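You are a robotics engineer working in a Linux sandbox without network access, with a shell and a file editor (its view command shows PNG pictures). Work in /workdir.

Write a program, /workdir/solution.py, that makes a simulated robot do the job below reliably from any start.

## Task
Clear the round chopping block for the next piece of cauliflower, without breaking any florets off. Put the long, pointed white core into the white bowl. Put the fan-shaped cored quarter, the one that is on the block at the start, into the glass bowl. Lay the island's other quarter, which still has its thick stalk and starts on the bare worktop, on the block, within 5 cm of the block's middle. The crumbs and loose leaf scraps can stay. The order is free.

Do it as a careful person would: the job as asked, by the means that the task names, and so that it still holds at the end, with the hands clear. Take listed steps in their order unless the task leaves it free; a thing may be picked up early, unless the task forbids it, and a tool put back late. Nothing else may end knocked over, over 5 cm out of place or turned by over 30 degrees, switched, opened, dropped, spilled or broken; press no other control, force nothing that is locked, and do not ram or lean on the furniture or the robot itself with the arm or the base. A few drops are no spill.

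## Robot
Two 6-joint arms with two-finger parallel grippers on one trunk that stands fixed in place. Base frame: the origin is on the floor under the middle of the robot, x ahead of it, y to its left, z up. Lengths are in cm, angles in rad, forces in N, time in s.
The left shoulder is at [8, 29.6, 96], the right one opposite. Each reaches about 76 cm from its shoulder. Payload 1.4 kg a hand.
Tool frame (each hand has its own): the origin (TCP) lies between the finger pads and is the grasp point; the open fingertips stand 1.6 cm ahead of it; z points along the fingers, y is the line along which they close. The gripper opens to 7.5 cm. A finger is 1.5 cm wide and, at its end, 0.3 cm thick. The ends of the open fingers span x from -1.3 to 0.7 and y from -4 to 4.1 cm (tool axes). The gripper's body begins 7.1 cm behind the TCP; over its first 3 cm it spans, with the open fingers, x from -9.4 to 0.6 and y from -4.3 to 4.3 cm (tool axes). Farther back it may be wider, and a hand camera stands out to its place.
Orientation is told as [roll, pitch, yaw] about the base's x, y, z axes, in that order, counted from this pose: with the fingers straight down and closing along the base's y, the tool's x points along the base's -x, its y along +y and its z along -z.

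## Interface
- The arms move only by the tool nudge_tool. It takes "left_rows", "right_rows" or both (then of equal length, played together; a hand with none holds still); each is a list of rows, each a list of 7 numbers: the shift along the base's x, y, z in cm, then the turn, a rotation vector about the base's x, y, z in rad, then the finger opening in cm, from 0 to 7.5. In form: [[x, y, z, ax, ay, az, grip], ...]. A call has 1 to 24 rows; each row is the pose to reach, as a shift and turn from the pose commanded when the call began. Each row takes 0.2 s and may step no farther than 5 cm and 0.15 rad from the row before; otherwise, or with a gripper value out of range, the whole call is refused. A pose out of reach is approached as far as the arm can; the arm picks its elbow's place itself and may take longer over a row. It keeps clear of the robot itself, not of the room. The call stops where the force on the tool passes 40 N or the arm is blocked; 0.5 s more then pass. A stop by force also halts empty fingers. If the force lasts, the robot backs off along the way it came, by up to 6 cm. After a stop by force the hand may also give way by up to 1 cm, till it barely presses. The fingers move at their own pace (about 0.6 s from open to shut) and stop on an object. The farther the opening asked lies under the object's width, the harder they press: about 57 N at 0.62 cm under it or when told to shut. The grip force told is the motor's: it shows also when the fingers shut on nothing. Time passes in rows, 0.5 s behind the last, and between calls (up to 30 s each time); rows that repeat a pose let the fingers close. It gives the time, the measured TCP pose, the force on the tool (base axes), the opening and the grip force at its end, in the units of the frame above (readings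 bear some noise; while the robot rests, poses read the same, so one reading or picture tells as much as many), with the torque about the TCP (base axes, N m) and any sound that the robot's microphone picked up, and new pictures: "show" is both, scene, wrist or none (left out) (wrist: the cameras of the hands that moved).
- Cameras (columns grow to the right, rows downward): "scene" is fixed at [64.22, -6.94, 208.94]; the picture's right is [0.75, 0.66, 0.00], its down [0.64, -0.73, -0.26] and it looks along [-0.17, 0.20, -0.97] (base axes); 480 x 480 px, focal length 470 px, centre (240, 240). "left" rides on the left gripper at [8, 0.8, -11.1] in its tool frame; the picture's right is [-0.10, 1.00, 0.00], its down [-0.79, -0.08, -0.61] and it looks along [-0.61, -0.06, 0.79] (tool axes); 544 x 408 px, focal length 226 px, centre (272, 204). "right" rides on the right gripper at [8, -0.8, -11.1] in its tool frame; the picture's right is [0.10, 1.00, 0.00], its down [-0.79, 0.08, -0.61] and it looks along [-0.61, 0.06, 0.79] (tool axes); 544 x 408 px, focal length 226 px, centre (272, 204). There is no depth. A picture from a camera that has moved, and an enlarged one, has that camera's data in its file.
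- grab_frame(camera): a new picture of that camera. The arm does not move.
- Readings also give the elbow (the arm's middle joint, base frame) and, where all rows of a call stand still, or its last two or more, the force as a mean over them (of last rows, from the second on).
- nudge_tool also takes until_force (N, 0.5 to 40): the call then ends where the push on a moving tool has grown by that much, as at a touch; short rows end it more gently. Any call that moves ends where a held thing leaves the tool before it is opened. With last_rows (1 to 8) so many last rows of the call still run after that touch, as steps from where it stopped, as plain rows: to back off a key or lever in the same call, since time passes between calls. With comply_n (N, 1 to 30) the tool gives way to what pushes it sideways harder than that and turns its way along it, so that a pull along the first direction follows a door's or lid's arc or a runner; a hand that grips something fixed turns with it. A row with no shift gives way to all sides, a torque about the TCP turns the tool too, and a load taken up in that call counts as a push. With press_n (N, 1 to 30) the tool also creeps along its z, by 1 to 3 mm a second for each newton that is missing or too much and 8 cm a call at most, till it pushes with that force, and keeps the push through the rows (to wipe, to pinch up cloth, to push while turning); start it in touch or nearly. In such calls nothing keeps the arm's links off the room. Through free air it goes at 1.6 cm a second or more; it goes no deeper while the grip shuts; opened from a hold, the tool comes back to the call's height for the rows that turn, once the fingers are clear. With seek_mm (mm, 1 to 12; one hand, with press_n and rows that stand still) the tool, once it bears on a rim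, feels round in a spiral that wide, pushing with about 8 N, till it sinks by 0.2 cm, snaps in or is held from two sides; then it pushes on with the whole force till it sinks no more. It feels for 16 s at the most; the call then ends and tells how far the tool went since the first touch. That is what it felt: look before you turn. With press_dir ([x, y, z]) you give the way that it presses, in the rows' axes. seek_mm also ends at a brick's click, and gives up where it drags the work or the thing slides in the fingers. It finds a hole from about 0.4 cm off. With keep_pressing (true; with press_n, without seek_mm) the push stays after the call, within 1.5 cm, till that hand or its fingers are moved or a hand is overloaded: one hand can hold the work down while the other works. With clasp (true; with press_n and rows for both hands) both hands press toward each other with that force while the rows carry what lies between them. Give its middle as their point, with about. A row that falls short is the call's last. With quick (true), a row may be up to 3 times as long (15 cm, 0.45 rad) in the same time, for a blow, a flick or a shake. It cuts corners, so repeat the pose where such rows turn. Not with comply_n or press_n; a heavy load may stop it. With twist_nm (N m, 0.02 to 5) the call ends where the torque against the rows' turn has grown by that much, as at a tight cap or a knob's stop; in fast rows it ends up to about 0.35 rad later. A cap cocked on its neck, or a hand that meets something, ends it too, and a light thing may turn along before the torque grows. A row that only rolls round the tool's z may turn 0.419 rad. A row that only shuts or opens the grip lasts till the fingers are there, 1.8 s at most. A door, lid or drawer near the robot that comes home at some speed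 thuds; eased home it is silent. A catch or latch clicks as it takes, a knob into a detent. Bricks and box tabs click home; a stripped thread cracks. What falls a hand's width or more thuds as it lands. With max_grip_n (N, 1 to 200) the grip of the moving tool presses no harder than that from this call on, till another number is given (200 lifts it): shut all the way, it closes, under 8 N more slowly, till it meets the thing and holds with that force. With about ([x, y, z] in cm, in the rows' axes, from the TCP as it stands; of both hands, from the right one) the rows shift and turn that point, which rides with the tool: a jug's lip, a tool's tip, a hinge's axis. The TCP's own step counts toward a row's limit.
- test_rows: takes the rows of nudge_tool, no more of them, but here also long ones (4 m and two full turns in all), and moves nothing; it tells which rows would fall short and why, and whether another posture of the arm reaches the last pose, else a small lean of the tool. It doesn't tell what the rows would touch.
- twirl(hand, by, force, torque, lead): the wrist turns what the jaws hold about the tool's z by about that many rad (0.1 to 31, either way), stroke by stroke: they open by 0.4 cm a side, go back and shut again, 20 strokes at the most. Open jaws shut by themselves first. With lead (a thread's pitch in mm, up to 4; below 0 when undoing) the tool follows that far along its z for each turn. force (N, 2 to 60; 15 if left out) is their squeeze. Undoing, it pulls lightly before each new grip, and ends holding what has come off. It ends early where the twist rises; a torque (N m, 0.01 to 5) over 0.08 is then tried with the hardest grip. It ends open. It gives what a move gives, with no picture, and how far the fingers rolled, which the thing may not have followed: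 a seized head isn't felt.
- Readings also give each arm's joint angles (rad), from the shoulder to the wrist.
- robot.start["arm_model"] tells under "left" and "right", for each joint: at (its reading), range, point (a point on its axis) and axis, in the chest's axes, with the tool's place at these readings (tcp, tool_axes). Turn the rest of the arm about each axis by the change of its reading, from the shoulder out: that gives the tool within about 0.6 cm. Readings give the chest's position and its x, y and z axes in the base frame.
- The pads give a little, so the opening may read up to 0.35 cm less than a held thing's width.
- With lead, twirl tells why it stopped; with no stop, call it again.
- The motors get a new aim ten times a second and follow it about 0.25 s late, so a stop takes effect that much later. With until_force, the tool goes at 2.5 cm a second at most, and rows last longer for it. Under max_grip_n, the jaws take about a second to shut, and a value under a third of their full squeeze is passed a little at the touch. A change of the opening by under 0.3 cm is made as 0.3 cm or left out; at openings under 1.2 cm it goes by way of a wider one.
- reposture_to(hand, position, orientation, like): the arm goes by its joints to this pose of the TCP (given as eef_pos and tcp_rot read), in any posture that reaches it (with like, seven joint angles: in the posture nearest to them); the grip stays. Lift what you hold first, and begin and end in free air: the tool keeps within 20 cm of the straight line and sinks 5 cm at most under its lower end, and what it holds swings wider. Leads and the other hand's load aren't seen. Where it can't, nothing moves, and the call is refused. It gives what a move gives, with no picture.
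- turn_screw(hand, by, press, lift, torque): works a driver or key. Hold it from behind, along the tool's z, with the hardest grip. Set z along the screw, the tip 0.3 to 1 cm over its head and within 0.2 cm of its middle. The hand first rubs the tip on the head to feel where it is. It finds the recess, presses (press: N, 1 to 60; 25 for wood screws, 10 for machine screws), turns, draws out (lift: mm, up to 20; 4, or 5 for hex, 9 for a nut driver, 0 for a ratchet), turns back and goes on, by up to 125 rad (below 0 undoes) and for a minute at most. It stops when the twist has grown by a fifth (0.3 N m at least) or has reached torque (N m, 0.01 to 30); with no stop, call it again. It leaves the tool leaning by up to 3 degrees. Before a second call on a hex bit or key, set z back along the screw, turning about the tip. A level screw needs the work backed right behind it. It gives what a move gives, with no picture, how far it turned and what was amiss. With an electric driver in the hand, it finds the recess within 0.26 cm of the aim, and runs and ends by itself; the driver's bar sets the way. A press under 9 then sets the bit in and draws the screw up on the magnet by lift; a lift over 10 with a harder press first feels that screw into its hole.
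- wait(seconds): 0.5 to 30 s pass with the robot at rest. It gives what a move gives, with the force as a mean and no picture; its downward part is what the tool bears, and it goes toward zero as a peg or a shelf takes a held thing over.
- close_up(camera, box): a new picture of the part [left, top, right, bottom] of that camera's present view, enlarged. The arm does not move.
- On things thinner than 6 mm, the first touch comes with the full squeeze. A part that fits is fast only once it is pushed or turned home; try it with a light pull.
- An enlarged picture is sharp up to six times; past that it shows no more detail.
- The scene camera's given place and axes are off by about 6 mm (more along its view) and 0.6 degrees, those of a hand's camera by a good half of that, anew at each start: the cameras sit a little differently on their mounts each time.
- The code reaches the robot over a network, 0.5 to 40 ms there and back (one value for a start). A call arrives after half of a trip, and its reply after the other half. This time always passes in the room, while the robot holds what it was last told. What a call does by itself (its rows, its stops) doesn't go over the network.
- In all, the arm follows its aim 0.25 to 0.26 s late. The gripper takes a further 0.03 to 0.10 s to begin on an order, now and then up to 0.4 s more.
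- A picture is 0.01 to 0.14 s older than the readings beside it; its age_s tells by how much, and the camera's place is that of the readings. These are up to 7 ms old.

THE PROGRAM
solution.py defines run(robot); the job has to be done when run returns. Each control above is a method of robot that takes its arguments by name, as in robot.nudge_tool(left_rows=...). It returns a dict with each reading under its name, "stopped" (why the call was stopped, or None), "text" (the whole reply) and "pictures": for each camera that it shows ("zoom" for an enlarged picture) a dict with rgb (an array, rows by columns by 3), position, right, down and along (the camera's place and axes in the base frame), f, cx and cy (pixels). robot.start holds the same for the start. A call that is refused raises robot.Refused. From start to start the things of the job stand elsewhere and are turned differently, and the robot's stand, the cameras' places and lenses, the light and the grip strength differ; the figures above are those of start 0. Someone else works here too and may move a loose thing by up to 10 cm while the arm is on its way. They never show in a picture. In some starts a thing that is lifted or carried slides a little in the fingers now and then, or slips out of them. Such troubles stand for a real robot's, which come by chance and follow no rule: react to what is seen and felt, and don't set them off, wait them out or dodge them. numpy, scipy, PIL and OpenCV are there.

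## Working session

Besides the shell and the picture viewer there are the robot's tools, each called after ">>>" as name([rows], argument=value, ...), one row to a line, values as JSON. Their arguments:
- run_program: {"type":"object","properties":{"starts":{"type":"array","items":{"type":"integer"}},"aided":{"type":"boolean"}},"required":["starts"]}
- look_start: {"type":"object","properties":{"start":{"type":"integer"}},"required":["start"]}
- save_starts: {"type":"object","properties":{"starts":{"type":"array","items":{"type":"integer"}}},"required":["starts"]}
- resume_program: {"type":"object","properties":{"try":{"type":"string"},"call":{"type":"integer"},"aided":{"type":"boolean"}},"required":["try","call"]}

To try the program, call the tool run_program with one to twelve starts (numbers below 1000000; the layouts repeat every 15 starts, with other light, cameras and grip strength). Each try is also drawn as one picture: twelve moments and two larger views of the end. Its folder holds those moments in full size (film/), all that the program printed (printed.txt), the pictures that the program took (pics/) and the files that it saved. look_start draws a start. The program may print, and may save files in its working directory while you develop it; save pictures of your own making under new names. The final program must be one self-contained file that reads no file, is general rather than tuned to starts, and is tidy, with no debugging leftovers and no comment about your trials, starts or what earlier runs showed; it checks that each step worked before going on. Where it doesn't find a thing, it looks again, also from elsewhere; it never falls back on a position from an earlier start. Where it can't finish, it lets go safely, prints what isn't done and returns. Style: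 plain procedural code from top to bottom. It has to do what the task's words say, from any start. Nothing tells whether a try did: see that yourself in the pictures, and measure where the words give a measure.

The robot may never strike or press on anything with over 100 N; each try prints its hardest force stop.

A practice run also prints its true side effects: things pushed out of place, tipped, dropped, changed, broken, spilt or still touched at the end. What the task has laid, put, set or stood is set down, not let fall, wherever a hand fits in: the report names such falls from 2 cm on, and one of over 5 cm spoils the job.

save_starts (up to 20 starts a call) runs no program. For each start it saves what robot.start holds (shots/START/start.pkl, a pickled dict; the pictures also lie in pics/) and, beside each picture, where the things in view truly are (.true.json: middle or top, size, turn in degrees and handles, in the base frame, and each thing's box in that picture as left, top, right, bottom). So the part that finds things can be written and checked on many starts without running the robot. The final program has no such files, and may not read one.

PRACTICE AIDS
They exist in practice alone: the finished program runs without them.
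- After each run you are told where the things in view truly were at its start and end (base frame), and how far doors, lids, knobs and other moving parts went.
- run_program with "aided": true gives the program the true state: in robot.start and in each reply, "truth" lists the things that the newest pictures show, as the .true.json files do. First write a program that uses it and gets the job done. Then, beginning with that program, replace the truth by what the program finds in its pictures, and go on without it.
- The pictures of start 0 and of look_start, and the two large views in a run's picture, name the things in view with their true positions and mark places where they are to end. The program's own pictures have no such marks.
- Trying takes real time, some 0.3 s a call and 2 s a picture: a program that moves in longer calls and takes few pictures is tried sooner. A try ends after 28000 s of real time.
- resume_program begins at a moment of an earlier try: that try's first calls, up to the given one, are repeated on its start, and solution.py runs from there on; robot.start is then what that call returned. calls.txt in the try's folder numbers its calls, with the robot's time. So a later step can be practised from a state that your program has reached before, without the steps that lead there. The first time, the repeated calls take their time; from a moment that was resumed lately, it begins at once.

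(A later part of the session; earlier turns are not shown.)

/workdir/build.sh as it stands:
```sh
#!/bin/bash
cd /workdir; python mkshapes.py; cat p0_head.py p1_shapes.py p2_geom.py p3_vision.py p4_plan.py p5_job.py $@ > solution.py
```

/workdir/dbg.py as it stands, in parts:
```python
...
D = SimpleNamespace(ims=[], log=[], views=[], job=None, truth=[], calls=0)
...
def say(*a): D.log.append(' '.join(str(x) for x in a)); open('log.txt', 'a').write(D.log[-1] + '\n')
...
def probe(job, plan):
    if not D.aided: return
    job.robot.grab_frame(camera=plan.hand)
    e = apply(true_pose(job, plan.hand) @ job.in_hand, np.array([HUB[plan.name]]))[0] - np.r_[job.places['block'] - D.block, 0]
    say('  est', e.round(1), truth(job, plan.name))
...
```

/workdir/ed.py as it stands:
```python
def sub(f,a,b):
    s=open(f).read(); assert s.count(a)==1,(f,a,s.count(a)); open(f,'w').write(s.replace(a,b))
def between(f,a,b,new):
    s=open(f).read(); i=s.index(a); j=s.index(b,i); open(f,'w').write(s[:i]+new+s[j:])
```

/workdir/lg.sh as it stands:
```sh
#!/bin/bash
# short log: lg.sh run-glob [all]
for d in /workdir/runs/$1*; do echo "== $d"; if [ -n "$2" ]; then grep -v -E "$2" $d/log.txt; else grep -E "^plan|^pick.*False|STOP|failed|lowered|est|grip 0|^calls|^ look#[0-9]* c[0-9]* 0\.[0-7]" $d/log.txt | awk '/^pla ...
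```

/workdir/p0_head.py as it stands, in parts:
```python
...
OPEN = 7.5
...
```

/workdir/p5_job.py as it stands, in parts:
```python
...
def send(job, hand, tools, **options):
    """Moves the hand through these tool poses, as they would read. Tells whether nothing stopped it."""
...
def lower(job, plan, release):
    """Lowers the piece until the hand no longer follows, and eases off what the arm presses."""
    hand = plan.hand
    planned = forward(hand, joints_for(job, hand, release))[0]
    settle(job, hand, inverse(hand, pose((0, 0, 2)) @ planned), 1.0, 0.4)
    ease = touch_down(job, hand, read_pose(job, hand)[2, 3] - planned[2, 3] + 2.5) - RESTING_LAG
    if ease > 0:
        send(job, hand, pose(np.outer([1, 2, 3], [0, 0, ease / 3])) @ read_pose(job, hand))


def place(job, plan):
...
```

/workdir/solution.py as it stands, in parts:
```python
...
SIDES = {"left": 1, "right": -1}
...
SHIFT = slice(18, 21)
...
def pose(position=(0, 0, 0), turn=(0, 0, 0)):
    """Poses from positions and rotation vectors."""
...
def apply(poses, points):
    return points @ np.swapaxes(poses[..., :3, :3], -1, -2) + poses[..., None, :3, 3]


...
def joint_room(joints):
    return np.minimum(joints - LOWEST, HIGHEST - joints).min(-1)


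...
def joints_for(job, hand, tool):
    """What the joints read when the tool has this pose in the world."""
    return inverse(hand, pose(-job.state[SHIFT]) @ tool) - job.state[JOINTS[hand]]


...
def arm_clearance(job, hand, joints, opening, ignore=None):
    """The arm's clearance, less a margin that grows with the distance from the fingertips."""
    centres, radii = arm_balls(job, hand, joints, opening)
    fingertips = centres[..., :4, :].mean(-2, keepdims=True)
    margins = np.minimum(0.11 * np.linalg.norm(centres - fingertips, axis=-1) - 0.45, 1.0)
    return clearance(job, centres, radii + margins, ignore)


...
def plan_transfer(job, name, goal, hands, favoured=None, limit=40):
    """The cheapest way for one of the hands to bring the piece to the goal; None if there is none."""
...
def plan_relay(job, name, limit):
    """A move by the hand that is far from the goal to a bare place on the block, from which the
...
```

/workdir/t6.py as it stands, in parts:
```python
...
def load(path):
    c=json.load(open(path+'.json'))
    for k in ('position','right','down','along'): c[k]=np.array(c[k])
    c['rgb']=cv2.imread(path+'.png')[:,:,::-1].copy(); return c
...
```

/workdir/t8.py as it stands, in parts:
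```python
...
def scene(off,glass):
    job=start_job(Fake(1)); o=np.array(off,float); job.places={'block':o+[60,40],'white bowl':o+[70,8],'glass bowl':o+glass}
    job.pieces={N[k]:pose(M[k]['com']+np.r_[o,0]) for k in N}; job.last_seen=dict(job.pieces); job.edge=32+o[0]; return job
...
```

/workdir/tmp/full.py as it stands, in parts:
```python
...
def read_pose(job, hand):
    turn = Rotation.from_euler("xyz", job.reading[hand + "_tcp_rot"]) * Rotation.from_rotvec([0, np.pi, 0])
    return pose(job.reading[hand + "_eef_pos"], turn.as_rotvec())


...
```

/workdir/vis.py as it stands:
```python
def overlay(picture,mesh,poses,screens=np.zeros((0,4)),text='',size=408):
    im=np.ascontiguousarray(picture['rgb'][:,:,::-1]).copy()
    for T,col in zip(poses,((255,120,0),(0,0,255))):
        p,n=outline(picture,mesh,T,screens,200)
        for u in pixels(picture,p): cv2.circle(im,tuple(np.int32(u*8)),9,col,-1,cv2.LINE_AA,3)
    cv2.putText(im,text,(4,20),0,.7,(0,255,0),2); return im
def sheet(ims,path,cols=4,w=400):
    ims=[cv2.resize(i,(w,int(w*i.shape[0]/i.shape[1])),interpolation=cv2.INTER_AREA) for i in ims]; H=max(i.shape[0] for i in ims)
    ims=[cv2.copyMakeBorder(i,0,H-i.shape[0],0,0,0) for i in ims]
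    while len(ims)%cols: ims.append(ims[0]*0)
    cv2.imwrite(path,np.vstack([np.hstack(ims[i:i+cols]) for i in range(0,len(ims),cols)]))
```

```bash
cd /workdir && ./build.sh && cat > t59.py <<'E'
from t8 import *
import solution as S, pickle
from multiprocessing import Pool
L=pickle.load(open('tmp/layouts.pkl','rb'))
def desc(job,p):
    P=p.release@np.linalg.inv(p.grasp); pts=apply(P,job.meshes['core'][0]); q=joints_for(job,p.hand,p.release)
    tip=pts[pts[:,2].argmin()]
    return f"{p.hand[0]} {p.cost:.1f}/{p.release_cost:.1f} z{P[2,3]:.1f} low{tip[2]-92.3:.1f} r{np.linalg.norm(tip[:2]-job.places['white bowl']):.1f} t{np.degrees(np.arccos(P[2,2])):.0f} room{joint_room(q):.2f} gap{arm_clearance(job,p.hand,q,6,'core'):.1f}"
def work(d):
    off,glass=L[6]; job=scene(off,glass-off); n='core'; job.state[SHIFT]=d
    job.pieces['cored quarter']=pose(np.r_[job.places['glass bowl'],96.9]); job.stowed.add('cored quarter')
    x,y=np.mgrid[20:100:.5,-60:80:.5]; X=np.dstack([x,y]).reshape(-1,2); rel=X-off
    m=(np.linalg.norm(X-job.places['block'],axis=1)>20)|(np.linalg.norm(rel-[49,35],axis=1)<3.5)|(np.linalg.norm((rel-[57,34.3])/[3.5,1],axis=1)<1)|((rel[:,0]>58)&(rel[:,1]>33))
    m|=cKDTree(apply(job.pieces[n],job.meshes[n][0])[:,:2]).query(X)[0]<1; job.clutter=cKDTree(X[m])
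    p=plan_transfer(job,n,'white bowl',list(SIDES)); o=f'{d} direct '+desc(job,p)
    r=plan_relay(job,n,30)
    if r:
        job.pieces[n]=job.last_seen[n]=r.release@np.linalg.inv(r.grasp); p2=plan_transfer(job,n,'white bowl',list(SIDES))
        o+=f' | relay {r.cost:.1f} at {(job.places["relay"]-off).round(1)} {job.swings["relay"]:.1f} then '+desc(job,p2)
    return o
if __name__=='__main__':
    with Pool(2) as p:
        for r in p.imap(work,[(0,0,0),(-1,.5,0),(1,-.5,0),(0,0,1)]): print(r,flush=True)
E
time python t59.py
```

```text
(0, 0, 0) direct l 7.9/5.8 z100.3 low0.4 r4.6 t87 room0.28 gap0.9
(-1, 0.5, 0) direct l 9.0/6.5 z100.5 low0.7 r5.1 t84 room0.27 gap0.9
(1, -0.5, 0) direct l 5.8/4.6 z100.1 low0.3 r4.3 t80 room0.29 gap0.8
(0, 0, 1) direct l 6.2/4.1 z99.8 low0.0 r3.4 t89 room0.28 gap0.9
real	1m15.358s
user	2m27.258s
sys	0m1.098s
```

```bash
cd /workdir && python - <<'E'
from ed import sub
sub('p5_job.py','''    """Lowers the piece until the hand no longer follows, and eases off what the arm presses."""''','''    """Lowers the piece until the hand no longer follows, eases off what the arm presses, and opens
    the fingers a crack, so that the piece settles between them."""''')
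sub('p5_job.py','''        send(job, hand, pose(np.outer([1, 2, 3], [0, 0, ease / 3])) @ read_pose(job, hand))
''','''        send(job, hand, pose(np.outer([1, 2, 3], [0, 0, ease / 3])) @ read_pose(job, hand))
    set_opening(job, hand, min(job.reading[hand + "_width"] + 0.6, OPEN))
''')
E
cat > expR.py <<'E'


# EXPERIMENT
_set_opening = set_opening
def set_opening(job, hand, o, **k):
    if D.plan and D.plan.name == 'core' and 0 < o < 5: say('  before crack'); probe(job, D.plan)
    return _set_opening(job, hand, o, **k)
_next_plan = next_plan
def next_plan(job): return None if 'core' in job.stowed else _next_plan(job)
E
./build.sh dbg.py expR.py
```

```text
(no output)
```

>>> run_program(starts=[156,171,216,160], aided=true)

```text
start 156: the program ran to its end; ended at 258 s after 139 calls; force stops 0; side effects: none; picture: runs/040_start156/film.png
truly, at the start (base frame, cm): cauliflower core middle [61.2, 29.8, 102.0], turned 90.0 degrees; white bowl middle [75.0, -7.0, 95.9], turned 90.0 degrees; cored cauliflower quarter middle [60.4, 11.8, 105.4], turned 90.0 degrees; glass bowl middle [51.6, -14.5, 96.1], turned 7.0 degrees; cauliflower quarter middle [45.0, 3.9, 98.4], turned -90.0 degrees; chopping block top [65.0, 25.0, 99.2], turned 90.0 degrees; cauliflower floret middle [44.6, 9.4, 95.1], turned -90.0 degrees; small leaf scrap middle [54.2, 22.6, 99.5], turned 90.0 degrees; cauliflower floret middle [42.3, 6.0, 94.0], turned -90.0 degrees; green leaf scrap middle [53.8, 17.9, 99.7], turned 90.0 degrees; cauliflower floret middle [47.3, 6.4, 93.9], turned -90.0 degrees; cauliflower floret middle [42.2, 2.4, 94.4], turned -90.0 degrees; cauliflower floret middle [47.8, 2.6, 94.2], turned -90.0 degrees; cauliflower floret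 middle [42.8, 1.0, 96.5], turned -90.0 degrees; cauliflower floret middle [47.6, 1.4, 96.4], turned -90.0 degrees; cauliflower floret middle [57.5, 13.6, 104.6], turned 90.0 degrees
truly, at the end (base frame, cm): cauliflower core middle [74.2, -5.2, 93.2], turned 23.0 degrees; white bowl middle [75.0, -7.0, 95.9], turned 90.0 degrees; cored cauliflower quarter middle [51.0, -14.9, 98.3], turned 86.0 degrees; glass bowl middle [51.8, -14.3, 96.1], turned 7.0 degrees; cauliflower quarter middle [45.0, 3.9, 98.4], turned -90.0 degrees; chopping block top [65.0, 25.0, 99.2], turned 90.0 degrees; small leaf scrap middle [54.2, 22.6, 99.5], turned 90.0 degrees; cauliflower floret middle [53.2, -20.1, 99.1], turned 86.0 degrees; cauliflower floret middle [50.3, -19.0, 96.5], turned 86.0 degrees; cauliflower crumb middle [51.7, 15.6, 99.4], turned 90.0 degrees; green leaf scrap middle [53.8, 17.9, 99.7], turned 90.0 degrees; cauliflower floret middle [49.0, -15.6, 95.0], turned 86.0 degrees; cauliflower floret middle [48.2, -13.2, 96.9], turned 86.0 degrees
truly, parts that move: west island top drawer slides from 0 (shut) to 420 (open) mm: 0 at the start, 0 to 0 on the way, 0 at the end
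Not done: the stalk quarter was not seen on the middle of the block.

start 171: the program ran to its end; ended at 181 s after 103 calls; force stops 0; side effects: none; picture: runs/040_start171/film.png
truly, at the start (base frame, cm): cauliflower core middle [61.2, 29.8, 102.0], turned 90.0 degrees; white bowl middle [75.0, -7.0, 95.9], turned 90.0 degrees; cored cauliflower quarter middle [60.4, 11.8, 105.4], turned 90.0 degrees; glass bowl middle [51.6, -14.5, 96.1], turned 7.0 degrees; cauliflower quarter middle [45.0, 3.9, 98.4], turned -90.0 degrees; chopping block top [65.0, 25.0, 99.2], turned 90.0 degrees; cauliflower floret middle [44.6, 9.4, 95.1], turned -90.0 degrees; small leaf scrap middle [54.2, 22.6, 99.5], turned 90.0 degrees; cauliflower floret middle [42.3, 6.0, 94.0], turned -90.0 degrees; green leaf scrap middle [53.8, 17.9, 99.7], turned 90.0 degrees; cauliflower floret middle [47.3, 6.4, 93.9], turned -90.0 degrees; cauliflower floret middle [42.2, 2.4, 94.4], turned -90.0 degrees; cauliflower floret middle [47.8, 2.6, 94.2], turned -90.0 degrees; cauliflower floret middle [42.8, 1.0, 96.5], turned -90.0 degrees; cauliflower floret middle [47.6, 1.4, 96.4], turned -90.0 degrees; cauliflower leaf middle [47.7, 0.2, 96.7], turned -90.0 degrees
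truly, at the end (base frame, cm): cauliflower core middle [74.3, -6.9, 95.7], turned 104.0 degrees; white bowl middle [75.0, -7.0, 95.9], turned 91.0 degrees; cored cauliflower quarter middle [50.5, -14.6, 98.2], turned 74.0 degrees; glass bowl middle [51.6, -14.5, 96.1], turned 7.0 degrees; cauliflower quarter middle [45.0, 3.9, 98.4], turned -90.0 degrees; chopping block top [65.0, 25.0, 99.2], turned 90.0 degrees; small leaf scrap middle [54.2, 22.6, 99.5], turned 90.0 degrees; cauliflower floret middle [51.6, -20.2, 98.5], turned 74.0 degrees; cauliflower floret middle [49.0, -18.3, 96.1], turned 74.0 degrees; cauliflower crumb middle [51.7, 15.6, 99.4], turned 90.0 degrees; green leaf scrap middle [53.8, 17.9, 99.7], turned 90.0 degrees; cauliflower floret middle [48.4, -14.6, 94.9], turned 74.0 degrees; cauliflower floret middle [53.6, -18.6, 96.0], turned 74.0 degrees
truly, parts that move: west island top drawer slides from 0 (shut) to 420 (open) mm: 0 at the start, 0 to 0 on the way, 0 at the end
Not done: the stalk quarter was not seen on the middle of the block.

start 216: the program ran to its end; ended at 181 s after 102 calls; force stops 0; side effects: none; picture: runs/040_start216/film.png
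truly, at the start (base frame, cm): cauliflower core middle [61.2, 29.8, 102.0], turned 90.0 degrees; white bowl middle [75.0, -7.0, 95.9], turned 90.0 degrees; cored cauliflower quarter middle [60.4, 11.8, 105.4], turned 90.0 degrees; glass bowl middle [51.6, -14.5, 96.1], turned 7.0 degrees; cauliflower quarter middle [45.0, 3.9, 98.4], turned -90.0 degrees; chopping block top [65.0, 25.0, 99.2], turned 90.0 degrees; cauliflower floret middle [44.6, 9.4, 95.1], turned -90.0 degrees; small leaf scrap middle [54.2, 22.6, 99.5], turned 90.0 degrees; cauliflower floret middle [42.3, 6.0, 94.0], turned -90.0 degrees; green leaf scrap middle [53.8, 17.9, 99.7], turned 90.0 degrees; cauliflower floret middle [47.3, 6.4, 93.9], turned -90.0 degrees; cauliflower floret middle [42.2, 2.4, 94.4], turned -90.0 degrees; cauliflower floret middle [47.8, 2.6, 94.2], turned -90.0 degrees; cauliflower floret middle [42.8, 1.0, 96.5], turned -90.0 degrees; cauliflower floret middle [47.6, 1.4, 96.4], turned -90.0 degrees; cauliflower leaf middle [47.7, 0.2, 96.7], turned -90.0 degrees
truly, at the end (base frame, cm): cauliflower core middle [68.4, -5.6, 96.9], turned -11.0 degrees; white bowl middle [74.9, -6.9, 95.9], turned 92.0 degrees; cored cauliflower quarter middle [50.6, -15.0, 98.2], turned 85.0 degrees; glass bowl middle [51.6, -14.5, 96.1], turned 7.0 degrees; cauliflower quarter middle [45.0, 3.9, 98.4], turned -90.0 degrees; chopping block top [65.0, 25.0, 99.2], turned 90.0 degrees; small leaf scrap middle [54.2, 22.6, 99.5], turned 90.0 degrees; cauliflower floret middle [52.8, -20.2, 98.8], turned 85.0 degrees; cauliflower floret middle [49.9, -19.0, 96.3], turned 85.0 degrees; green leaf scrap middle [53.8, 17.9, 99.7], turned 90.0 degrees; cauliflower floret middle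 [48.7, -15.5, 94.9], turned 85.0 degrees; cauliflower floret middle [47.9, -13.2, 96.9], turned 85.0 degrees
truly, parts that move: west island top drawer slides from 0 (shut) to 420 (open) mm: 0 at the start, 0 to 0 on the way, 0 at the end
Not done: the stalk quarter was not seen on the middle of the block.

start 160: the program ran to its end; ended at 152 s after 112 calls; force stops 0; side effects: none; picture: runs/040_start160/film.png
truly, at the start (base frame, cm): cauliflower core middle [56.2, 44.8, 102.0], turned 90.0 degrees; white bowl middle [70.0, 8.0, 95.9], turned 90.0 degrees; cored cauliflower quarter middle [55.4, 26.8, 105.4], turned 90.0 degrees; glass bowl middle [44.2, -1.8, 96.1], turned 57.0 degrees; cauliflower quarter middle [40.0, 18.9, 98.4], turned -90.0 degrees; chopping block top [60.0, 40.0, 99.2], turned 90.0 degrees; small leaf scrap middle [49.2, 37.6, 99.5], turned 90.0 degrees; cauliflower floret middle [39.6, 24.4, 95.1], turned -90.0 degrees; green leaf scrap middle [48.8, 32.9, 99.7], turned 90.0 degrees; cauliflower floret middle [37.3, 21.0, 94.0], turned -90.0 degrees; cauliflower floret middle [42.3, 21.4, 93.9], turned -90.0 degrees; cauliflower floret middle [37.2, 17.4, 94.4], turned -90.0 degrees; cauliflower floret middle [52.5, 28.6, 104.6], turned 90.0 degrees; cauliflower floret middle [37.8, 16.0, 96.5], turned -90.0 degrees; cauliflower floret middle [42.8, 17.6, 94.2], turned -90.0 degrees; cauliflower floret middle [53.5, 27.0, 102.0], turned 90.0 degrees
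truly, at the end (base frame, cm): cauliflower core middle [67.5, 8.0, 93.3], turned 83.0 degrees; white bowl middle [70.0, 8.0, 95.9], turned 90.0 degrees; cored cauliflower quarter middle [43.3, -0.3, 98.3], turned 27.0 degrees; glass bowl middle [44.2, -1.8, 96.1], turned 57.0 degrees; cauliflower quarter middle [40.0, 18.9, 98.4], turned -90.0 degrees; chopping block top [60.0, 40.0, 99.2], turned 90.0 degrees; small leaf scrap middle [49.2, 37.6, 99.5], turned 90.0 degrees; cauliflower crumb middle [46.7, 30.6, 99.4], turned 90.0 degrees; green leaf scrap middle [48.8, 32.9, 99.7], turned 90.0 degrees; cauliflower floret middle [39.6, 24.4, 95.1], turned -90.0 degrees; cauliflower floret middle [37.3, 21.0, 94.0], turned -90.0 degrees; cauliflower floret middle [42.3, 21.4, 93.9], turned -90.0 degrees; cauliflower floret middle [37.2, 17.4, 94.4], turned -90.0 degrees; cauliflower floret middle [37.8, 16.0, 96.5], turned -90.0 degrees; cauliflower floret middle [42.6, 16.4, 96.4], turned -90.0 degrees; cauliflower floret middle [42.8, 17.6, 94.2], turned -90.0 degrees
truly, parts that move: west island top drawer slides from 0 (shut) to 420 (open) mm: 0 at the start, 0 to 0 on the way, 0 at the end
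Not done: the stalk quarter was not seen on the middle of the block.
```

```bash
cd /workdir && for s in 156 171 216 160; do echo == $s; ./lg.sh 040_start$s 'vessels|fingers|look|match' | sed -n '/^plan core /,$p' | grep -v -E "relay None|push None|calls" | sed -E 's/ z\[.*rel/ rel/; s/ F ?\[.*//' | cut -c1-90; done
```

```text
== 156
plan core left 8.6/6.2 g[-12 -13 10] rel z 100.4 tilt 82
plan core left 7.0/6.0 g[-12 -14 10] rel z 100.1 tilt 87
 touched c77 lag 2.2 over plan [0.24 0.11 0.2 ]
 STOP c78 stopped in row 1 (left hand): the held thing left the tool; the commanded pose i
 grip 0 c78 w0.88 F34.7 dz 0.0
pick c78 False
 grip 6.0 c79 w5.98 F0.0 dz 2.8
survey c86 ['cored quarter', 'stalk quarter', 'core'] {'cored quarter'}
plan core left 9.8/6.0 g[-10 -14 9] rel z 100.3 tilt 81
plan core left 7.6/6.0 g[-10 -14 9] rel z 100.2 tilt 87
 touched c110 lag 2.4 over plan [0.56 0.06 0.32]
 grip 0 c111 w3.31 F24.7 dz 0.0
pick c113 True
 before crack
 est [69.9 -3.5 97.4] T[70.3, -3.7, 98.1] y11 t93
 grip 3.8200000000000003 c129 w3.83 F0.1 dz 0.4
 lowered c129 off [ 0.1 -0.2 -1.2] com [71.3 -5.3 99. ]
 est [69.7 -3.5 97.3] T[69.4, -3.4, 96.8] y-5 t104
placed c130 [71.3 -5.3 99. ]
 grip 6.0 c131 w6.03 F0.1 dz 0.1
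survey c139 ['cored quarter', 'stalk quarter', 'core'] {'core', 'cored quarter'}
== 171
plan core left 8.2/5.9 g[-10 -13 9] rel z 100.2 tilt 87
plan core left 5.8/4.4 g[-12 -20 10] rel z 99.7 tilt 89
 touched c70 lag 2.3 over plan [0.26 0.08 0.22]
 grip 0 c71 w3.29 F23.8 dz 0.0
pick c73 True
 before crack
 est [70.6 -4.9 96.8] T[70.4, -5.4, 97.9] y172 t86
 grip 3.22 c93 w3.22 F0.1 dz -0.1
 lowered c93 off [ 0.3 -0.3 -1.4] com [71.8 -5.5 98.4]
 est [70.5 -4.9 96.7] T[74.3, -7.0, 95.7] y104 t2
placed c94 [71.8 -5.5 98.4]
 grip 6.0 c95 w6.03 F0.1 dz 0.0
survey c103 ['cored quarter', 'stalk quarter', 'core'] {'core', 'cored quarter'}
== 216
plan core left 6.5/4.3 g[-11 -19 9] rel z 99.8 tilt 89
plan core left 5.6/5.5 g[-10 -12 9] rel z 100.4 tilt 82
 touched c69 lag 2.3 over plan [ 0.59 0.25 -0.14]
 grip 0 c70 w3.29 F24.3 dz 0.0
pick c73 True
 before crack
 est [70.2 -4.6 97.3] T[70.1, -4.2, 98.5] y144 t85
 grip 3.75 c91 w3.74 F0.2 dz 0.1
 lowered c91 off [ 0.4 -0.2 -1.7] com [70.5 -6.1 98.8]
 est [70.2 -4.6 97.3] T[69.8, -4.1, 97.8] y124 t88
placed c92 [70.5 -6.1 98.8]
 grip 6.0 c93 w5.95 F0.0 dz 0.1
survey c102 ['cored quarter', 'stalk quarter', 'core'] {'core', 'cored quarter'}
== 160
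plan core left 2.8/2.1 g[ -8 -16 8] rel z 99.2 tilt 72
plan core left 1.3/2.1 g[ -9 -16 8] rel z 99.2 tilt 72
 touched c85 lag 2.2 over plan [0.37 0.1 0.2 ]
 grip 0 c86 w3.4 F24.0 dz 0.0
pick c89 True
 before crack
 est [69. 9.1 97.4] T[69.2, 9.6, 97.6] y91 t75
 grip 3.93 c103 w3.94 F0.2 dz -0.4
 lowered c103 off [ 0.4 -0.2 -0.6] com [70.5 8.1 98.7]
 est [69. 9.2 97.4] T[69.5, 9.6, 97.5] y93 t70
placed c104 [70.5 8.1 98.7]
 grip 6.0 c105 w6.04 F0.1 dz -0.0
survey c112 ['cored quarter', 'stalk quarter', 'core'] {'cored quarter', 'core'}
```

```bash
cd /workdir && ./build.sh && grep -c -E "open\(|pickle|DEBUG|EXPERIMENT|truth" solution.py; awk 'length>120' solution.py | wc -l; python -c "import solution" && cp solution.py tmp/solution_041.py
```

```text
0
0
```

>>> run_program(starts=[225,226,227,228,229,230,231,232])

```text
start 225: the program ran to its end; ended at 204 s after 142 calls; force stops 0; side effects: none; picture: runs/041_start225/film.png
truly, at the start (base frame, cm): cauliflower core middle [61.2, 49.8, 102.0], turned 90.0 degrees; white bowl middle [75.0, 13.0, 95.9], turned 90.0 degrees; cored cauliflower quarter middle [60.4, 31.8, 105.4], turned 90.0 degrees; glass bowl middle [49.2, -2.5, 96.1], turned 74.0 degrees; cauliflower quarter middle [45.0, 23.9, 98.4], turned -90.0 degrees; chopping block top [65.0, 45.0, 99.2], turned 90.0 degrees; cauliflower floret middle [42.3, 26.0, 94.0], turned -90.0 degrees; cauliflower floret middle [42.2, 22.4, 94.4], turned -90.0 degrees; cauliflower floret middle [42.8, 21.0, 96.5], turned -90.0 degrees; cauliflower floret middle [44.6, 29.4, 95.1], turned -90.0 degrees; cauliflower floret middle [47.3, 26.4, 93.9], turned -90.0 degrees; cauliflower floret middle [47.8, 22.6, 94.2], turned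 -90.0 degrees; cauliflower floret middle [47.6, 21.4, 96.4], turned -90.0 degrees; cauliflower leaf middle [47.7, 20.2, 96.7], turned -90.0 degrees; green leaf scrap middle [53.8, 37.9, 99.7], turned 90.0 degrees; small leaf scrap middle [54.2, 42.6, 99.5], turned 90.0 degrees
truly, at the end (base frame, cm): cauliflower core middle [74.2, 14.8, 93.1], turned 4.0 degrees; white bowl middle [74.4, 13.3, 95.9], turned 87.0 degrees; cored cauliflower quarter middle [48.2, -2.0, 98.3], turned 31.0 degrees; glass bowl middle [49.2, -2.5, 96.1], turned 74.0 degrees; cauliflower quarter middle [65.2, 45.1, 106.2], turned -110.0 degrees; small leaf scrap middle [54.2, 42.6, 99.5], turned 90.0 degrees; green leaf scrap middle [53.8, 37.9, 99.7], turned 90.0 degrees; cauliflower floret middle [62.1, 43.2, 104.3], turned -110.0 degrees; cauliflower floret middle [62.0, 44.6, 102.2], turned -110.0 degrees; cauliflower crumb middle [61.2, 56.4, 99.3], turned 90.0 degrees; cauliflower floret middle [63.4, 48.0, 101.8], turned -110.0 degrees; pale leaf rib middle [61.8, 39.3, 99.8], turned 90.0 degrees
truly, parts that move: west island top drawer slides from 0 (shut) to 420 (open) mm: 0 at the start, 0 to 0 on the way, 0 at the end

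start 226: the program ran to its end; ended at 200 s after 144 calls; force stops 0; side effects: none; picture: runs/041_start226/film.png
truly, at the start (base frame, cm): cauliflower core middle [56.2, 44.8, 102.0], turned 90.0 degrees; white bowl middle [70.0, 8.0, 95.9], turned 90.0 degrees; cored cauliflower quarter middle [55.4, 26.8, 105.4], turned 90.0 degrees; glass bowl middle [45.6, -4.5, 96.1], turned 76.0 degrees; cauliflower quarter middle [40.0, 18.9, 98.4], turned -90.0 degrees; chopping block top [60.0, 40.0, 99.2], turned 90.0 degrees; small leaf scrap middle [49.2, 37.6, 99.5], turned 90.0 degrees; cauliflower floret middle [39.6, 24.4, 95.1], turned -90.0 degrees; green leaf scrap middle [48.8, 32.9, 99.7], turned 90.0 degrees; cauliflower floret middle [37.3, 21.0, 94.0], turned -90.0 degrees; cauliflower floret middle [42.3, 21.4, 93.9], turned -90.0 degrees; cauliflower floret middle [37.2, 17.4, 94.4], turned -90.0 degrees; cauliflower floret middle [52.5, 28.6, 104.6], turned 90.0 degrees; cauliflower floret middle [37.8, 16.0, 96.5], turned -90.0 degrees; cauliflower floret middle [42.8, 17.6, 94.2], turned -90.0 degrees; cauliflower floret middle [53.5, 27.0, 102.0], turned 90.0 degrees
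truly, at the end (base frame, cm): cauliflower core middle [68.4, 7.1, 94.6], turned 10.0 degrees; white bowl middle [69.8, 7.9, 95.9], turned 89.0 degrees; cored cauliflower quarter middle [44.7, -3.9, 98.3], turned 28.0 degrees; glass bowl middle [45.6, -4.5, 96.1], turned 76.0 degrees; cauliflower quarter middle [60.3, 40.2, 106.2], turned -101.0 degrees; small leaf scrap middle [49.2, 37.6, 99.5], turned 90.0 degrees; green leaf scrap middle [48.8, 32.9, 99.7], turned 90.0 degrees; cauliflower floret middle [57.6, 37.7, 104.3], turned -101.0 degrees; cauliflower crumb middle [56.2, 51.4, 99.3], turned 90.0 degrees; cauliflower floret middle [57.3, 39.2, 102.2], turned -101.0 degrees; cauliflower floret middle [58.1, 42.7, 101.7], turned -101.0 degrees; pale leaf rib middle [56.8, 34.3, 99.8], turned 90.0 degrees; cauliflower crumb middle [58.4, 37.1, 99.4], turned 90.0 degrees; cauliflower floret middle [60.9, 45.6, 102.9], turned -101.0 degrees; cauliflower floret middle [62.5, 37.2, 104.2], turned -101.0 degrees; cauliflower leaf middle [62.3, 36.0, 104.5], turned -101.0 degrees
truly, parts that move: west island top drawer slides from 0 (shut) to 420 (open) mm: 0 at the start, 0 to 0 on the way, 0 at the end

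start 227: the program ran to its end; ended at 206 s after 152 calls; force stops 0; side effects: none; picture: runs/041_start227/film.png
truly, at the start (base frame, cm): cauliflower core middle [56.2, 44.8, 102.0], turned 90.0 degrees; white bowl middle [70.0, 8.0, 95.9], turned 90.0 degrees; cored cauliflower quarter middle [55.4, 26.8, 105.4], turned 90.0 degrees; glass bowl middle [44.8, -4.2, 96.1], turned -11.0 degrees; cauliflower quarter middle [40.0, 18.9, 98.4], turned -90.0 degrees; chopping block top [60.0, 40.0, 99.2], turned 90.0 degrees; small leaf scrap middle [49.2, 37.6, 99.5], turned 90.0 degrees; cauliflower floret middle [39.6, 24.4, 95.1], turned -90.0 degrees; green leaf scrap middle [48.8, 32.9, 99.7], turned 90.0 degrees; cauliflower floret middle [37.3, 21.0, 94.0], turned -90.0 degrees; cauliflower floret middle [42.3, 21.4, 93.9], turned -90.0 degrees; cauliflower floret middle [37.2, 17.4, 94.4], turned -90.0 degrees; cauliflower floret middle [52.5, 28.6, 104.6], turned 90.0 degrees; cauliflower floret middle [37.8, 16.0, 96.5], turned -90.0 degrees; cauliflower floret middle [42.8, 17.6, 94.2], turned -90.0 degrees; cauliflower floret middle [53.5, 27.0, 102.0], turned 90.0 degrees
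truly, at the end (base frame, cm): cauliflower core middle [69.4, 6.3, 94.8], turned 31.0 degrees; white bowl middle [70.0, 8.0, 95.9], turned 90.0 degrees; cored cauliflower quarter middle [44.4, -2.8, 98.2], turned 8.0 degrees; glass bowl middle [44.8, -4.2, 96.1], turned -12.0 degrees; cauliflower quarter middle [60.4, 40.3, 106.3], turned -74.0 degrees; chopping block top [60.0, 40.0, 99.2], turned 90.0 degrees; small leaf scrap middle [49.2, 37.6, 99.5], turned 90.0 degrees; green leaf scrap middle [48.8, 32.9, 99.7], turned 90.0 degrees; cauliflower crumb middle [56.2, 51.4, 99.3], turned 90.0 degrees; cauliflower floret middle [57.4, 41.3, 101.7], turned -74.0 degrees; cauliflower floret middle [58.6, 45.2, 102.7], turned -74.0 degrees; cauliflower floret middle [58.3, 37.8, 102.4], turned -74.0 degrees; cauliflower floret middle [59.1, 36.8, 104.5], turned -74.0 degrees; pale leaf rib middle [56.8, 34.3, 99.8], turned 90.0 degrees; cauliflower crumb middle [58.4, 37.1, 99.4], turned 90.0 degrees; cauliflower crumb middle [59.9, 40.8, 99.3], turned 90.0 degrees
truly, parts that move: west island top drawer slides from 0 (shut) to 420 (open) mm: 0 at the start, 0 to 0 on the way, 0 at the end

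start 228: the program ran to its end; ended at 344 s after 254 calls; force stops 0; side effects: none; picture: runs/041_start228/film.png
truly, at the start (base frame, cm): cauliflower core middle [56.2, 44.8, 102.0], turned 90.0 degrees; white bowl middle [70.0, 8.0, 95.9], turned 90.0 degrees; cored cauliflower quarter middle [55.4, 26.8, 105.4], turned 90.0 degrees; glass bowl middle [45.2, 1.5, 96.1], turned -86.0 degrees; cauliflower quarter middle [40.0, 18.9, 98.4], turned -90.0 degrees; chopping block top [60.0, 40.0, 99.2], turned 90.0 degrees; small leaf scrap middle [49.2, 37.6, 99.5], turned 90.0 degrees; cauliflower floret middle [39.6, 24.4, 95.1], turned -90.0 degrees; green leaf scrap middle [48.8, 32.9, 99.7], turned 90.0 degrees; cauliflower floret middle [37.3, 21.0, 94.0], turned -90.0 degrees; cauliflower floret middle [42.3, 21.4, 93.9], turned -90.0 degrees; cauliflower floret middle [37.2, 17.4, 94.4], turned -90.0 degrees; cauliflower floret middle [52.5, 28.6, 104.6], turned 90.0 degrees; cauliflower floret middle [37.8, 16.0, 96.5], turned -90.0 degrees; cauliflower floret middle [42.8, 17.6, 94.2], turned -90.0 degrees; cauliflower floret middle [53.5, 27.0, 102.0], turned 90.0 degrees
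truly, at the end (base frame, cm): cauliflower core middle [68.9, 6.8, 94.6], turned 17.0 degrees; white bowl middle [70.0, 8.0, 95.9], turned 90.0 degrees; cored cauliflower quarter middle [45.6, 4.1, 97.7], turned 37.0 degrees; glass bowl middle [45.2, 1.5, 96.1], turned -86.0 degrees; cauliflower quarter middle [59.8, 41.4, 106.3], turned -80.0 degrees; chopping block top [60.0, 40.0, 99.2], turned 90.0 degrees; small leaf scrap middle [49.2, 37.6, 99.5], turned 90.0 degrees; green leaf scrap middle [48.8, 32.9, 99.7], turned 90.0 degrees; cauliflower floret middle [56.9, 42.6, 101.6], turned -80.0 degrees; cauliflower crumb middle [56.2, 51.4, 99.3], turned 90.0 degrees; cauliflower floret middle [57.5, 39.1, 102.4], turned -80.0 degrees; cauliflower floret middle [58.2, 38.0, 104.6], turned -80.0 degrees; cauliflower floret middle [58.5, 46.4, 102.6], turned -80.0 degrees; pale leaf rib middle [56.8, 34.3, 99.8], turned 90.0 degrees; cauliflower crumb middle [58.4, 37.1, 99.4], turned 90.0 degrees; cauliflower crumb middle [59.9, 40.8, 99.3], turned 90.0 degrees
truly, parts that move: west island top drawer slides from 0 (shut) to 420 (open) mm: 0 at the start, 0 to 0 on the way, 0 at the end

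start 229: the program ran to its end; ended at 204 s after 148 calls; force stops 0; side effects: none; picture: runs/041_start229/film.png
truly, at the start (base frame, cm): cauliflower core middle [56.2, 44.8, 102.0], turned 90.0 degrees; white bowl middle [70.0, 8.0, 95.9], turned 90.0 degrees; cored cauliflower quarter middle [55.4, 26.8, 105.4], turned 90.0 degrees; glass bowl middle [42.6, -3.2, 96.1], turned -48.0 degrees; cauliflower quarter middle [40.0, 18.9, 98.4], turned -90.0 degrees; chopping block top [60.0, 40.0, 99.2], turned 90.0 degrees; small leaf scrap middle [49.2, 37.6, 99.5], turned 90.0 degrees; cauliflower floret middle [39.6, 24.4, 95.1], turned -90.0 degrees; green leaf scrap middle [48.8, 32.9, 99.7], turned 90.0 degrees; cauliflower floret middle [37.3, 21.0, 94.0], turned -90.0 degrees; cauliflower floret middle [42.3, 21.4, 93.9], turned -90.0 degrees; cauliflower floret middle [37.2, 17.4, 94.4], turned -90.0 degrees; cauliflower floret middle [52.5, 28.6, 104.6], turned 90.0 degrees; cauliflower floret middle [37.8, 16.0, 96.5], turned -90.0 degrees; cauliflower floret middle [42.8, 17.6, 94.2], turned -90.0 degrees; cauliflower floret middle [53.5, 27.0, 102.0], turned 90.0 degrees
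truly, at the end (base frame, cm): cauliflower core middle [70.6, 7.2, 95.8], turned 111.0 degrees; white bowl middle [70.0, 8.0, 95.9], turned 90.0 degrees; cored cauliflower quarter middle [42.1, -3.2, 98.2], turned 43.0 degrees; glass bowl middle [42.6, -3.2, 96.1], turned -48.0 degrees; cauliflower quarter middle [59.3, 40.4, 106.2], turned -92.0 degrees; chopping block top [60.0, 40.0, 99.2], turned 90.0 degrees; small leaf scrap middle [49.2, 37.6, 99.5], turned 90.0 degrees; green leaf scrap middle [48.8, 32.9, 99.7], turned 90.0 degrees; cauliflower floret middle [56.5, 39.0, 102.2], turned -92.0 degrees; cauliflower floret middle [57.0, 37.6, 104.3], turned -92.0 degrees; cauliflower floret middle [56.7, 42.6, 101.8], turned -92.0 degrees; cauliflower crumb middle [56.2, 51.4, 99.3], turned 90.0 degrees; cauliflower floret middle [59.0, 45.9, 102.9], turned -92.0 degrees; pale leaf rib middle [56.8, 34.3, 99.8], turned 90.0 degrees; cauliflower crumb middle [58.4, 37.1, 99.4], turned 90.0 degrees; cauliflower floret middle [61.9, 37.8, 104.2], turned -92.0 degrees
truly, parts that move: west island top drawer slides from 0 (shut) to 420 (open) mm: 0 at the start, 0 to 0 on the way, 0 at the end

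start 230: the program ran to its end; ended at 250 s after 163 calls; force stops 0; side effects: none; picture: runs/041_start230/film.png
truly, at the start (base frame, cm): cauliflower core middle [56.2, 4.8, 102.0], turned 90.0 degrees; white bowl middle [70.0, -32.0, 95.9], turned 90.0 degrees; cored cauliflower quarter middle [55.4, -13.2, 105.4], turned 90.0 degrees; glass bowl middle [45.5, -51.4, 96.1], turned -13.0 degrees; cauliflower quarter middle [40.0, -21.1, 98.4], turned -90.0 degrees; chopping block top [60.0, 0.0, 99.2], turned 90.0 degrees; cauliflower floret middle [37.8, -24.0, 96.5], turned -90.0 degrees; cauliflower leaf middle [42.7, -24.8, 96.7], turned -90.0 degrees; cauliflower floret middle [37.2, -22.6, 94.4], turned -90.0 degrees; cauliflower floret middle [42.6, -23.6, 96.4], turned -90.0 degrees; cauliflower floret middle [42.8, -22.4, 94.2], turned -90.0 degrees; cauliflower floret middle [37.3, -19.0, 94.0], turned -90.0 degrees; cauliflower floret middle [42.3, -18.6, 93.9], turned -90.0 degrees; cauliflower floret middle [39.6, -15.6, 95.1], turned -90.0 degrees; east island top drawer middle [55.2, 25.0, 76.2], slid to 0.0 (shut 0.0, open 42.0); small leaf scrap middle [49.2, -2.4, 99.5], turned 90.0 degrees
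truly, at the end (base frame, cm): cauliflower core middle [69.7, -31.5, 95.7], turned 105.0 degrees; white bowl middle [70.0, -32.0, 95.9], turned 90.0 degrees; cored cauliflower quarter middle [44.4, -50.6, 98.2], turned 63.0 degrees; glass bowl middle [45.5, -51.4, 96.1], turned -13.0 degrees; cauliflower quarter middle [60.3, 0.6, 106.2], turned -107.0 degrees; chopping block top [60.0, 0.0, 99.2], turned 90.0 degrees; cauliflower floret middle [42.6, -47.7, 97.4], turned 63.0 degrees; cauliflower floret middle [42.8, -49.6, 94.8], turned 63.0 degrees; cauliflower floret middle [42.5, -53.5, 95.3], turned 63.0 degrees; cauliflower floret middle [44.5, -56.3, 97.4], turned 63.0 degrees; cauliflower floret middle [47.6, -48.4, 96.0], turned 63.0 degrees; cauliflower floret middle [46.9, -54.7, 95.3], turned 63.0 degrees; cauliflower floret middle [48.4, -50.9, 94.9], turned 63.0 degrees; cauliflower leaf middle [49.8, -48.2, 94.9], turned 63.0 degrees
truly, parts that move: east island top drawer slides from 0 (shut) to 420 (open) mm: 0 at the start, 0 to 0 on the way, 0 at the end; west island top drawer slides from 0 (shut) to 420 (open) mm: 0 at the start, 0 to 0 on the way, 0 at the end

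start 231: the program ran to its end; ended at 243 s after 153 calls; force stops 0; side effects: none; picture: runs/041_start231/film.png
truly, at the start (base frame, cm): cauliflower core middle [61.2, 29.8, 102.0], turned 90.0 degrees; white bowl middle [75.0, -7.0, 95.9], turned 90.0 degrees; cored cauliflower quarter middle [60.4, 11.8, 105.4], turned 90.0 degrees; glass bowl middle [51.6, -14.5, 96.1], turned 7.0 degrees; cauliflower quarter middle [45.0, 3.9, 98.4], turned -90.0 degrees; chopping block top [65.0, 25.0, 99.2], turned 90.0 degrees; cauliflower floret middle [44.6, 9.4, 95.1], turned -90.0 degrees; small leaf scrap middle [54.2, 22.6, 99.5], turned 90.0 degrees; cauliflower floret middle [42.3, 6.0, 94.0], turned -90.0 degrees; green leaf scrap middle [53.8, 17.9, 99.7], turned 90.0 degrees; cauliflower floret middle [47.3, 6.4, 93.9], turned -90.0 degrees; cauliflower floret middle [42.2, 2.4, 94.4], turned -90.0 degrees; cauliflower floret middle [47.8, 2.6, 94.2], turned -90.0 degrees; cauliflower floret middle [42.8, 1.0, 96.5], turned -90.0 degrees; cauliflower floret middle [47.6, 1.4, 96.4], turned -90.0 degrees; cauliflower leaf middle [47.7, 0.2, 96.7], turned -90.0 degrees
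truly, at the end (base frame, cm): cauliflower core middle [74.2, -8.0, 96.0], turned 129.0 degrees; white bowl middle [75.0, -7.0, 95.9], turned 90.0 degrees; cored cauliflower quarter middle [50.2, -14.7, 98.2], turned 82.0 degrees; glass bowl middle [51.6, -14.5, 96.1], turned 7.0 degrees; cauliflower quarter middle [65.9, 24.9, 106.2], turned -99.0 degrees; chopping block top [65.0, 25.0, 99.2], turned 90.0 degrees; small leaf scrap middle [54.2, 22.6, 99.5], turned 90.0 degrees; cauliflower floret middle [52.1, -20.1, 98.3], turned 82.0 degrees; cauliflower crumb middle [61.2, 36.4, 99.3], turned 90.0 degrees; cauliflower floret middle [49.2, -18.5, 95.9], turned 82.0 degrees; green leaf scrap middle [53.8, 17.9, 99.7], turned 90.0 degrees; cauliflower floret middle [48.2, -14.8, 94.8], turned 82.0 degrees; cauliflower floret middle [47.5, -12.7, 97.0], turned 82.0 degrees
truly, parts that move: west island top drawer slides from 0 (shut) to 420 (open) mm: 0 at the start, 0 to 0 on the way, 0 at the end

start 232: the program ran to its end; ended at 216 s after 157 calls; force stops 0; side effects: none; picture: runs/041_start232/film.png
truly, at the start (base frame, cm): cauliflower core middle [56.2, 44.8, 102.0], turned 90.0 degrees; white bowl middle [70.0, 8.0, 95.9], turned 90.0 degrees; cored cauliflower quarter middle [55.4, 26.8, 105.4], turned 90.0 degrees; glass bowl middle [43.4, -6.5, 96.1], turned 163.0 degrees; cauliflower quarter middle [40.0, 18.9, 98.4], turned -90.0 degrees; chopping block top [60.0, 40.0, 99.2], turned 90.0 degrees; small leaf scrap middle [49.2, 37.6, 99.5], turned 90.0 degrees; cauliflower floret middle [39.6, 24.4, 95.1], turned -90.0 degrees; green leaf scrap middle [48.8, 32.9, 99.7], turned 90.0 degrees; cauliflower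 floret middle [37.3, 21.0, 94.0], turned -90.0 degrees; cauliflower floret middle [42.3, 21.4, 93.9], turned -90.0 degrees; cauliflower floret middle [37.2, 17.4, 94.4], turned -90.0 degrees; cauliflower floret middle [52.5, 28.6, 104.6], turned 90.0 degrees; cauliflower floret middle [37.8, 16.0, 96.5], turned -90.0 degrees; cauliflower floret middle [42.8, 17.6, 94.2], turned -90.0 degrees; cauliflower floret middle [53.5, 27.0, 102.0], turned 90.0 degrees
truly, at the end (base frame, cm): cauliflower core middle [68.8, 6.8, 94.6], turned 16.0 degrees; white bowl middle [70.0, 8.0, 95.9], turned 90.0 degrees; cored cauliflower quarter middle [42.4, -5.7, 98.2], turned 27.0 degrees; glass bowl middle [43.4, -6.5, 96.1], turned 163.0 degrees; cauliflower quarter middle [60.1, 40.2, 106.2], turned -102.0 degrees; small leaf scrap middle [49.2, 37.6, 99.5], turned 90.0 degrees; green leaf scrap middle [48.8, 32.9, 99.7], turned 90.0 degrees; cauliflower floret middle [57.3, 37.9, 104.3], turned -102.0 degrees; cauliflower floret middle [57.1, 39.3, 102.2], turned -102.0 degrees; cauliflower floret middle [39.1, -10.3, 98.7], turned 27.0 degrees; cauliflower crumb middle [56.2, 51.4, 99.3], turned 90.0 degrees; cauliflower floret middle [57.9, 42.9, 101.8], turned -102.0 degrees; pale leaf rib middle [56.8, 34.3, 99.8], turned 90.0 degrees; cauliflower floret middle [41.5, -10.8, 96.2], turned 27.0 degrees; cauliflower floret middle [60.8, 45.6, 102.9], turned -102.0 degrees; cauliflower floret middle [62.1, 37.2, 104.2], turned -102.0 degrees
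truly, parts that move: west island top drawer slides from 0 (shut) to 420 (open) mm: 0 at the start, 0 to 0 on the way, 0 at the end
```

```bash
cd /workdir && cmp solution.py tmp/solution_041.py && echo same && wc solution.py && ls runs | tail -12 && for d in runs/041*; do echo "== $d"; cat $d/printed.txt; done
```

```text
same
 1356  8773 70003 solution.py
040_start156
040_start160
040_start171
040_start216
041_start225
041_start226
041_start227
041_start228
041_start229
041_start230
041_start231
041_start232
== runs/041_start225
== runs/041_start226
== runs/041_start227
== runs/041_start228
== runs/041_start229
== runs/041_start230
== runs/041_start231
== runs/041_start232
```

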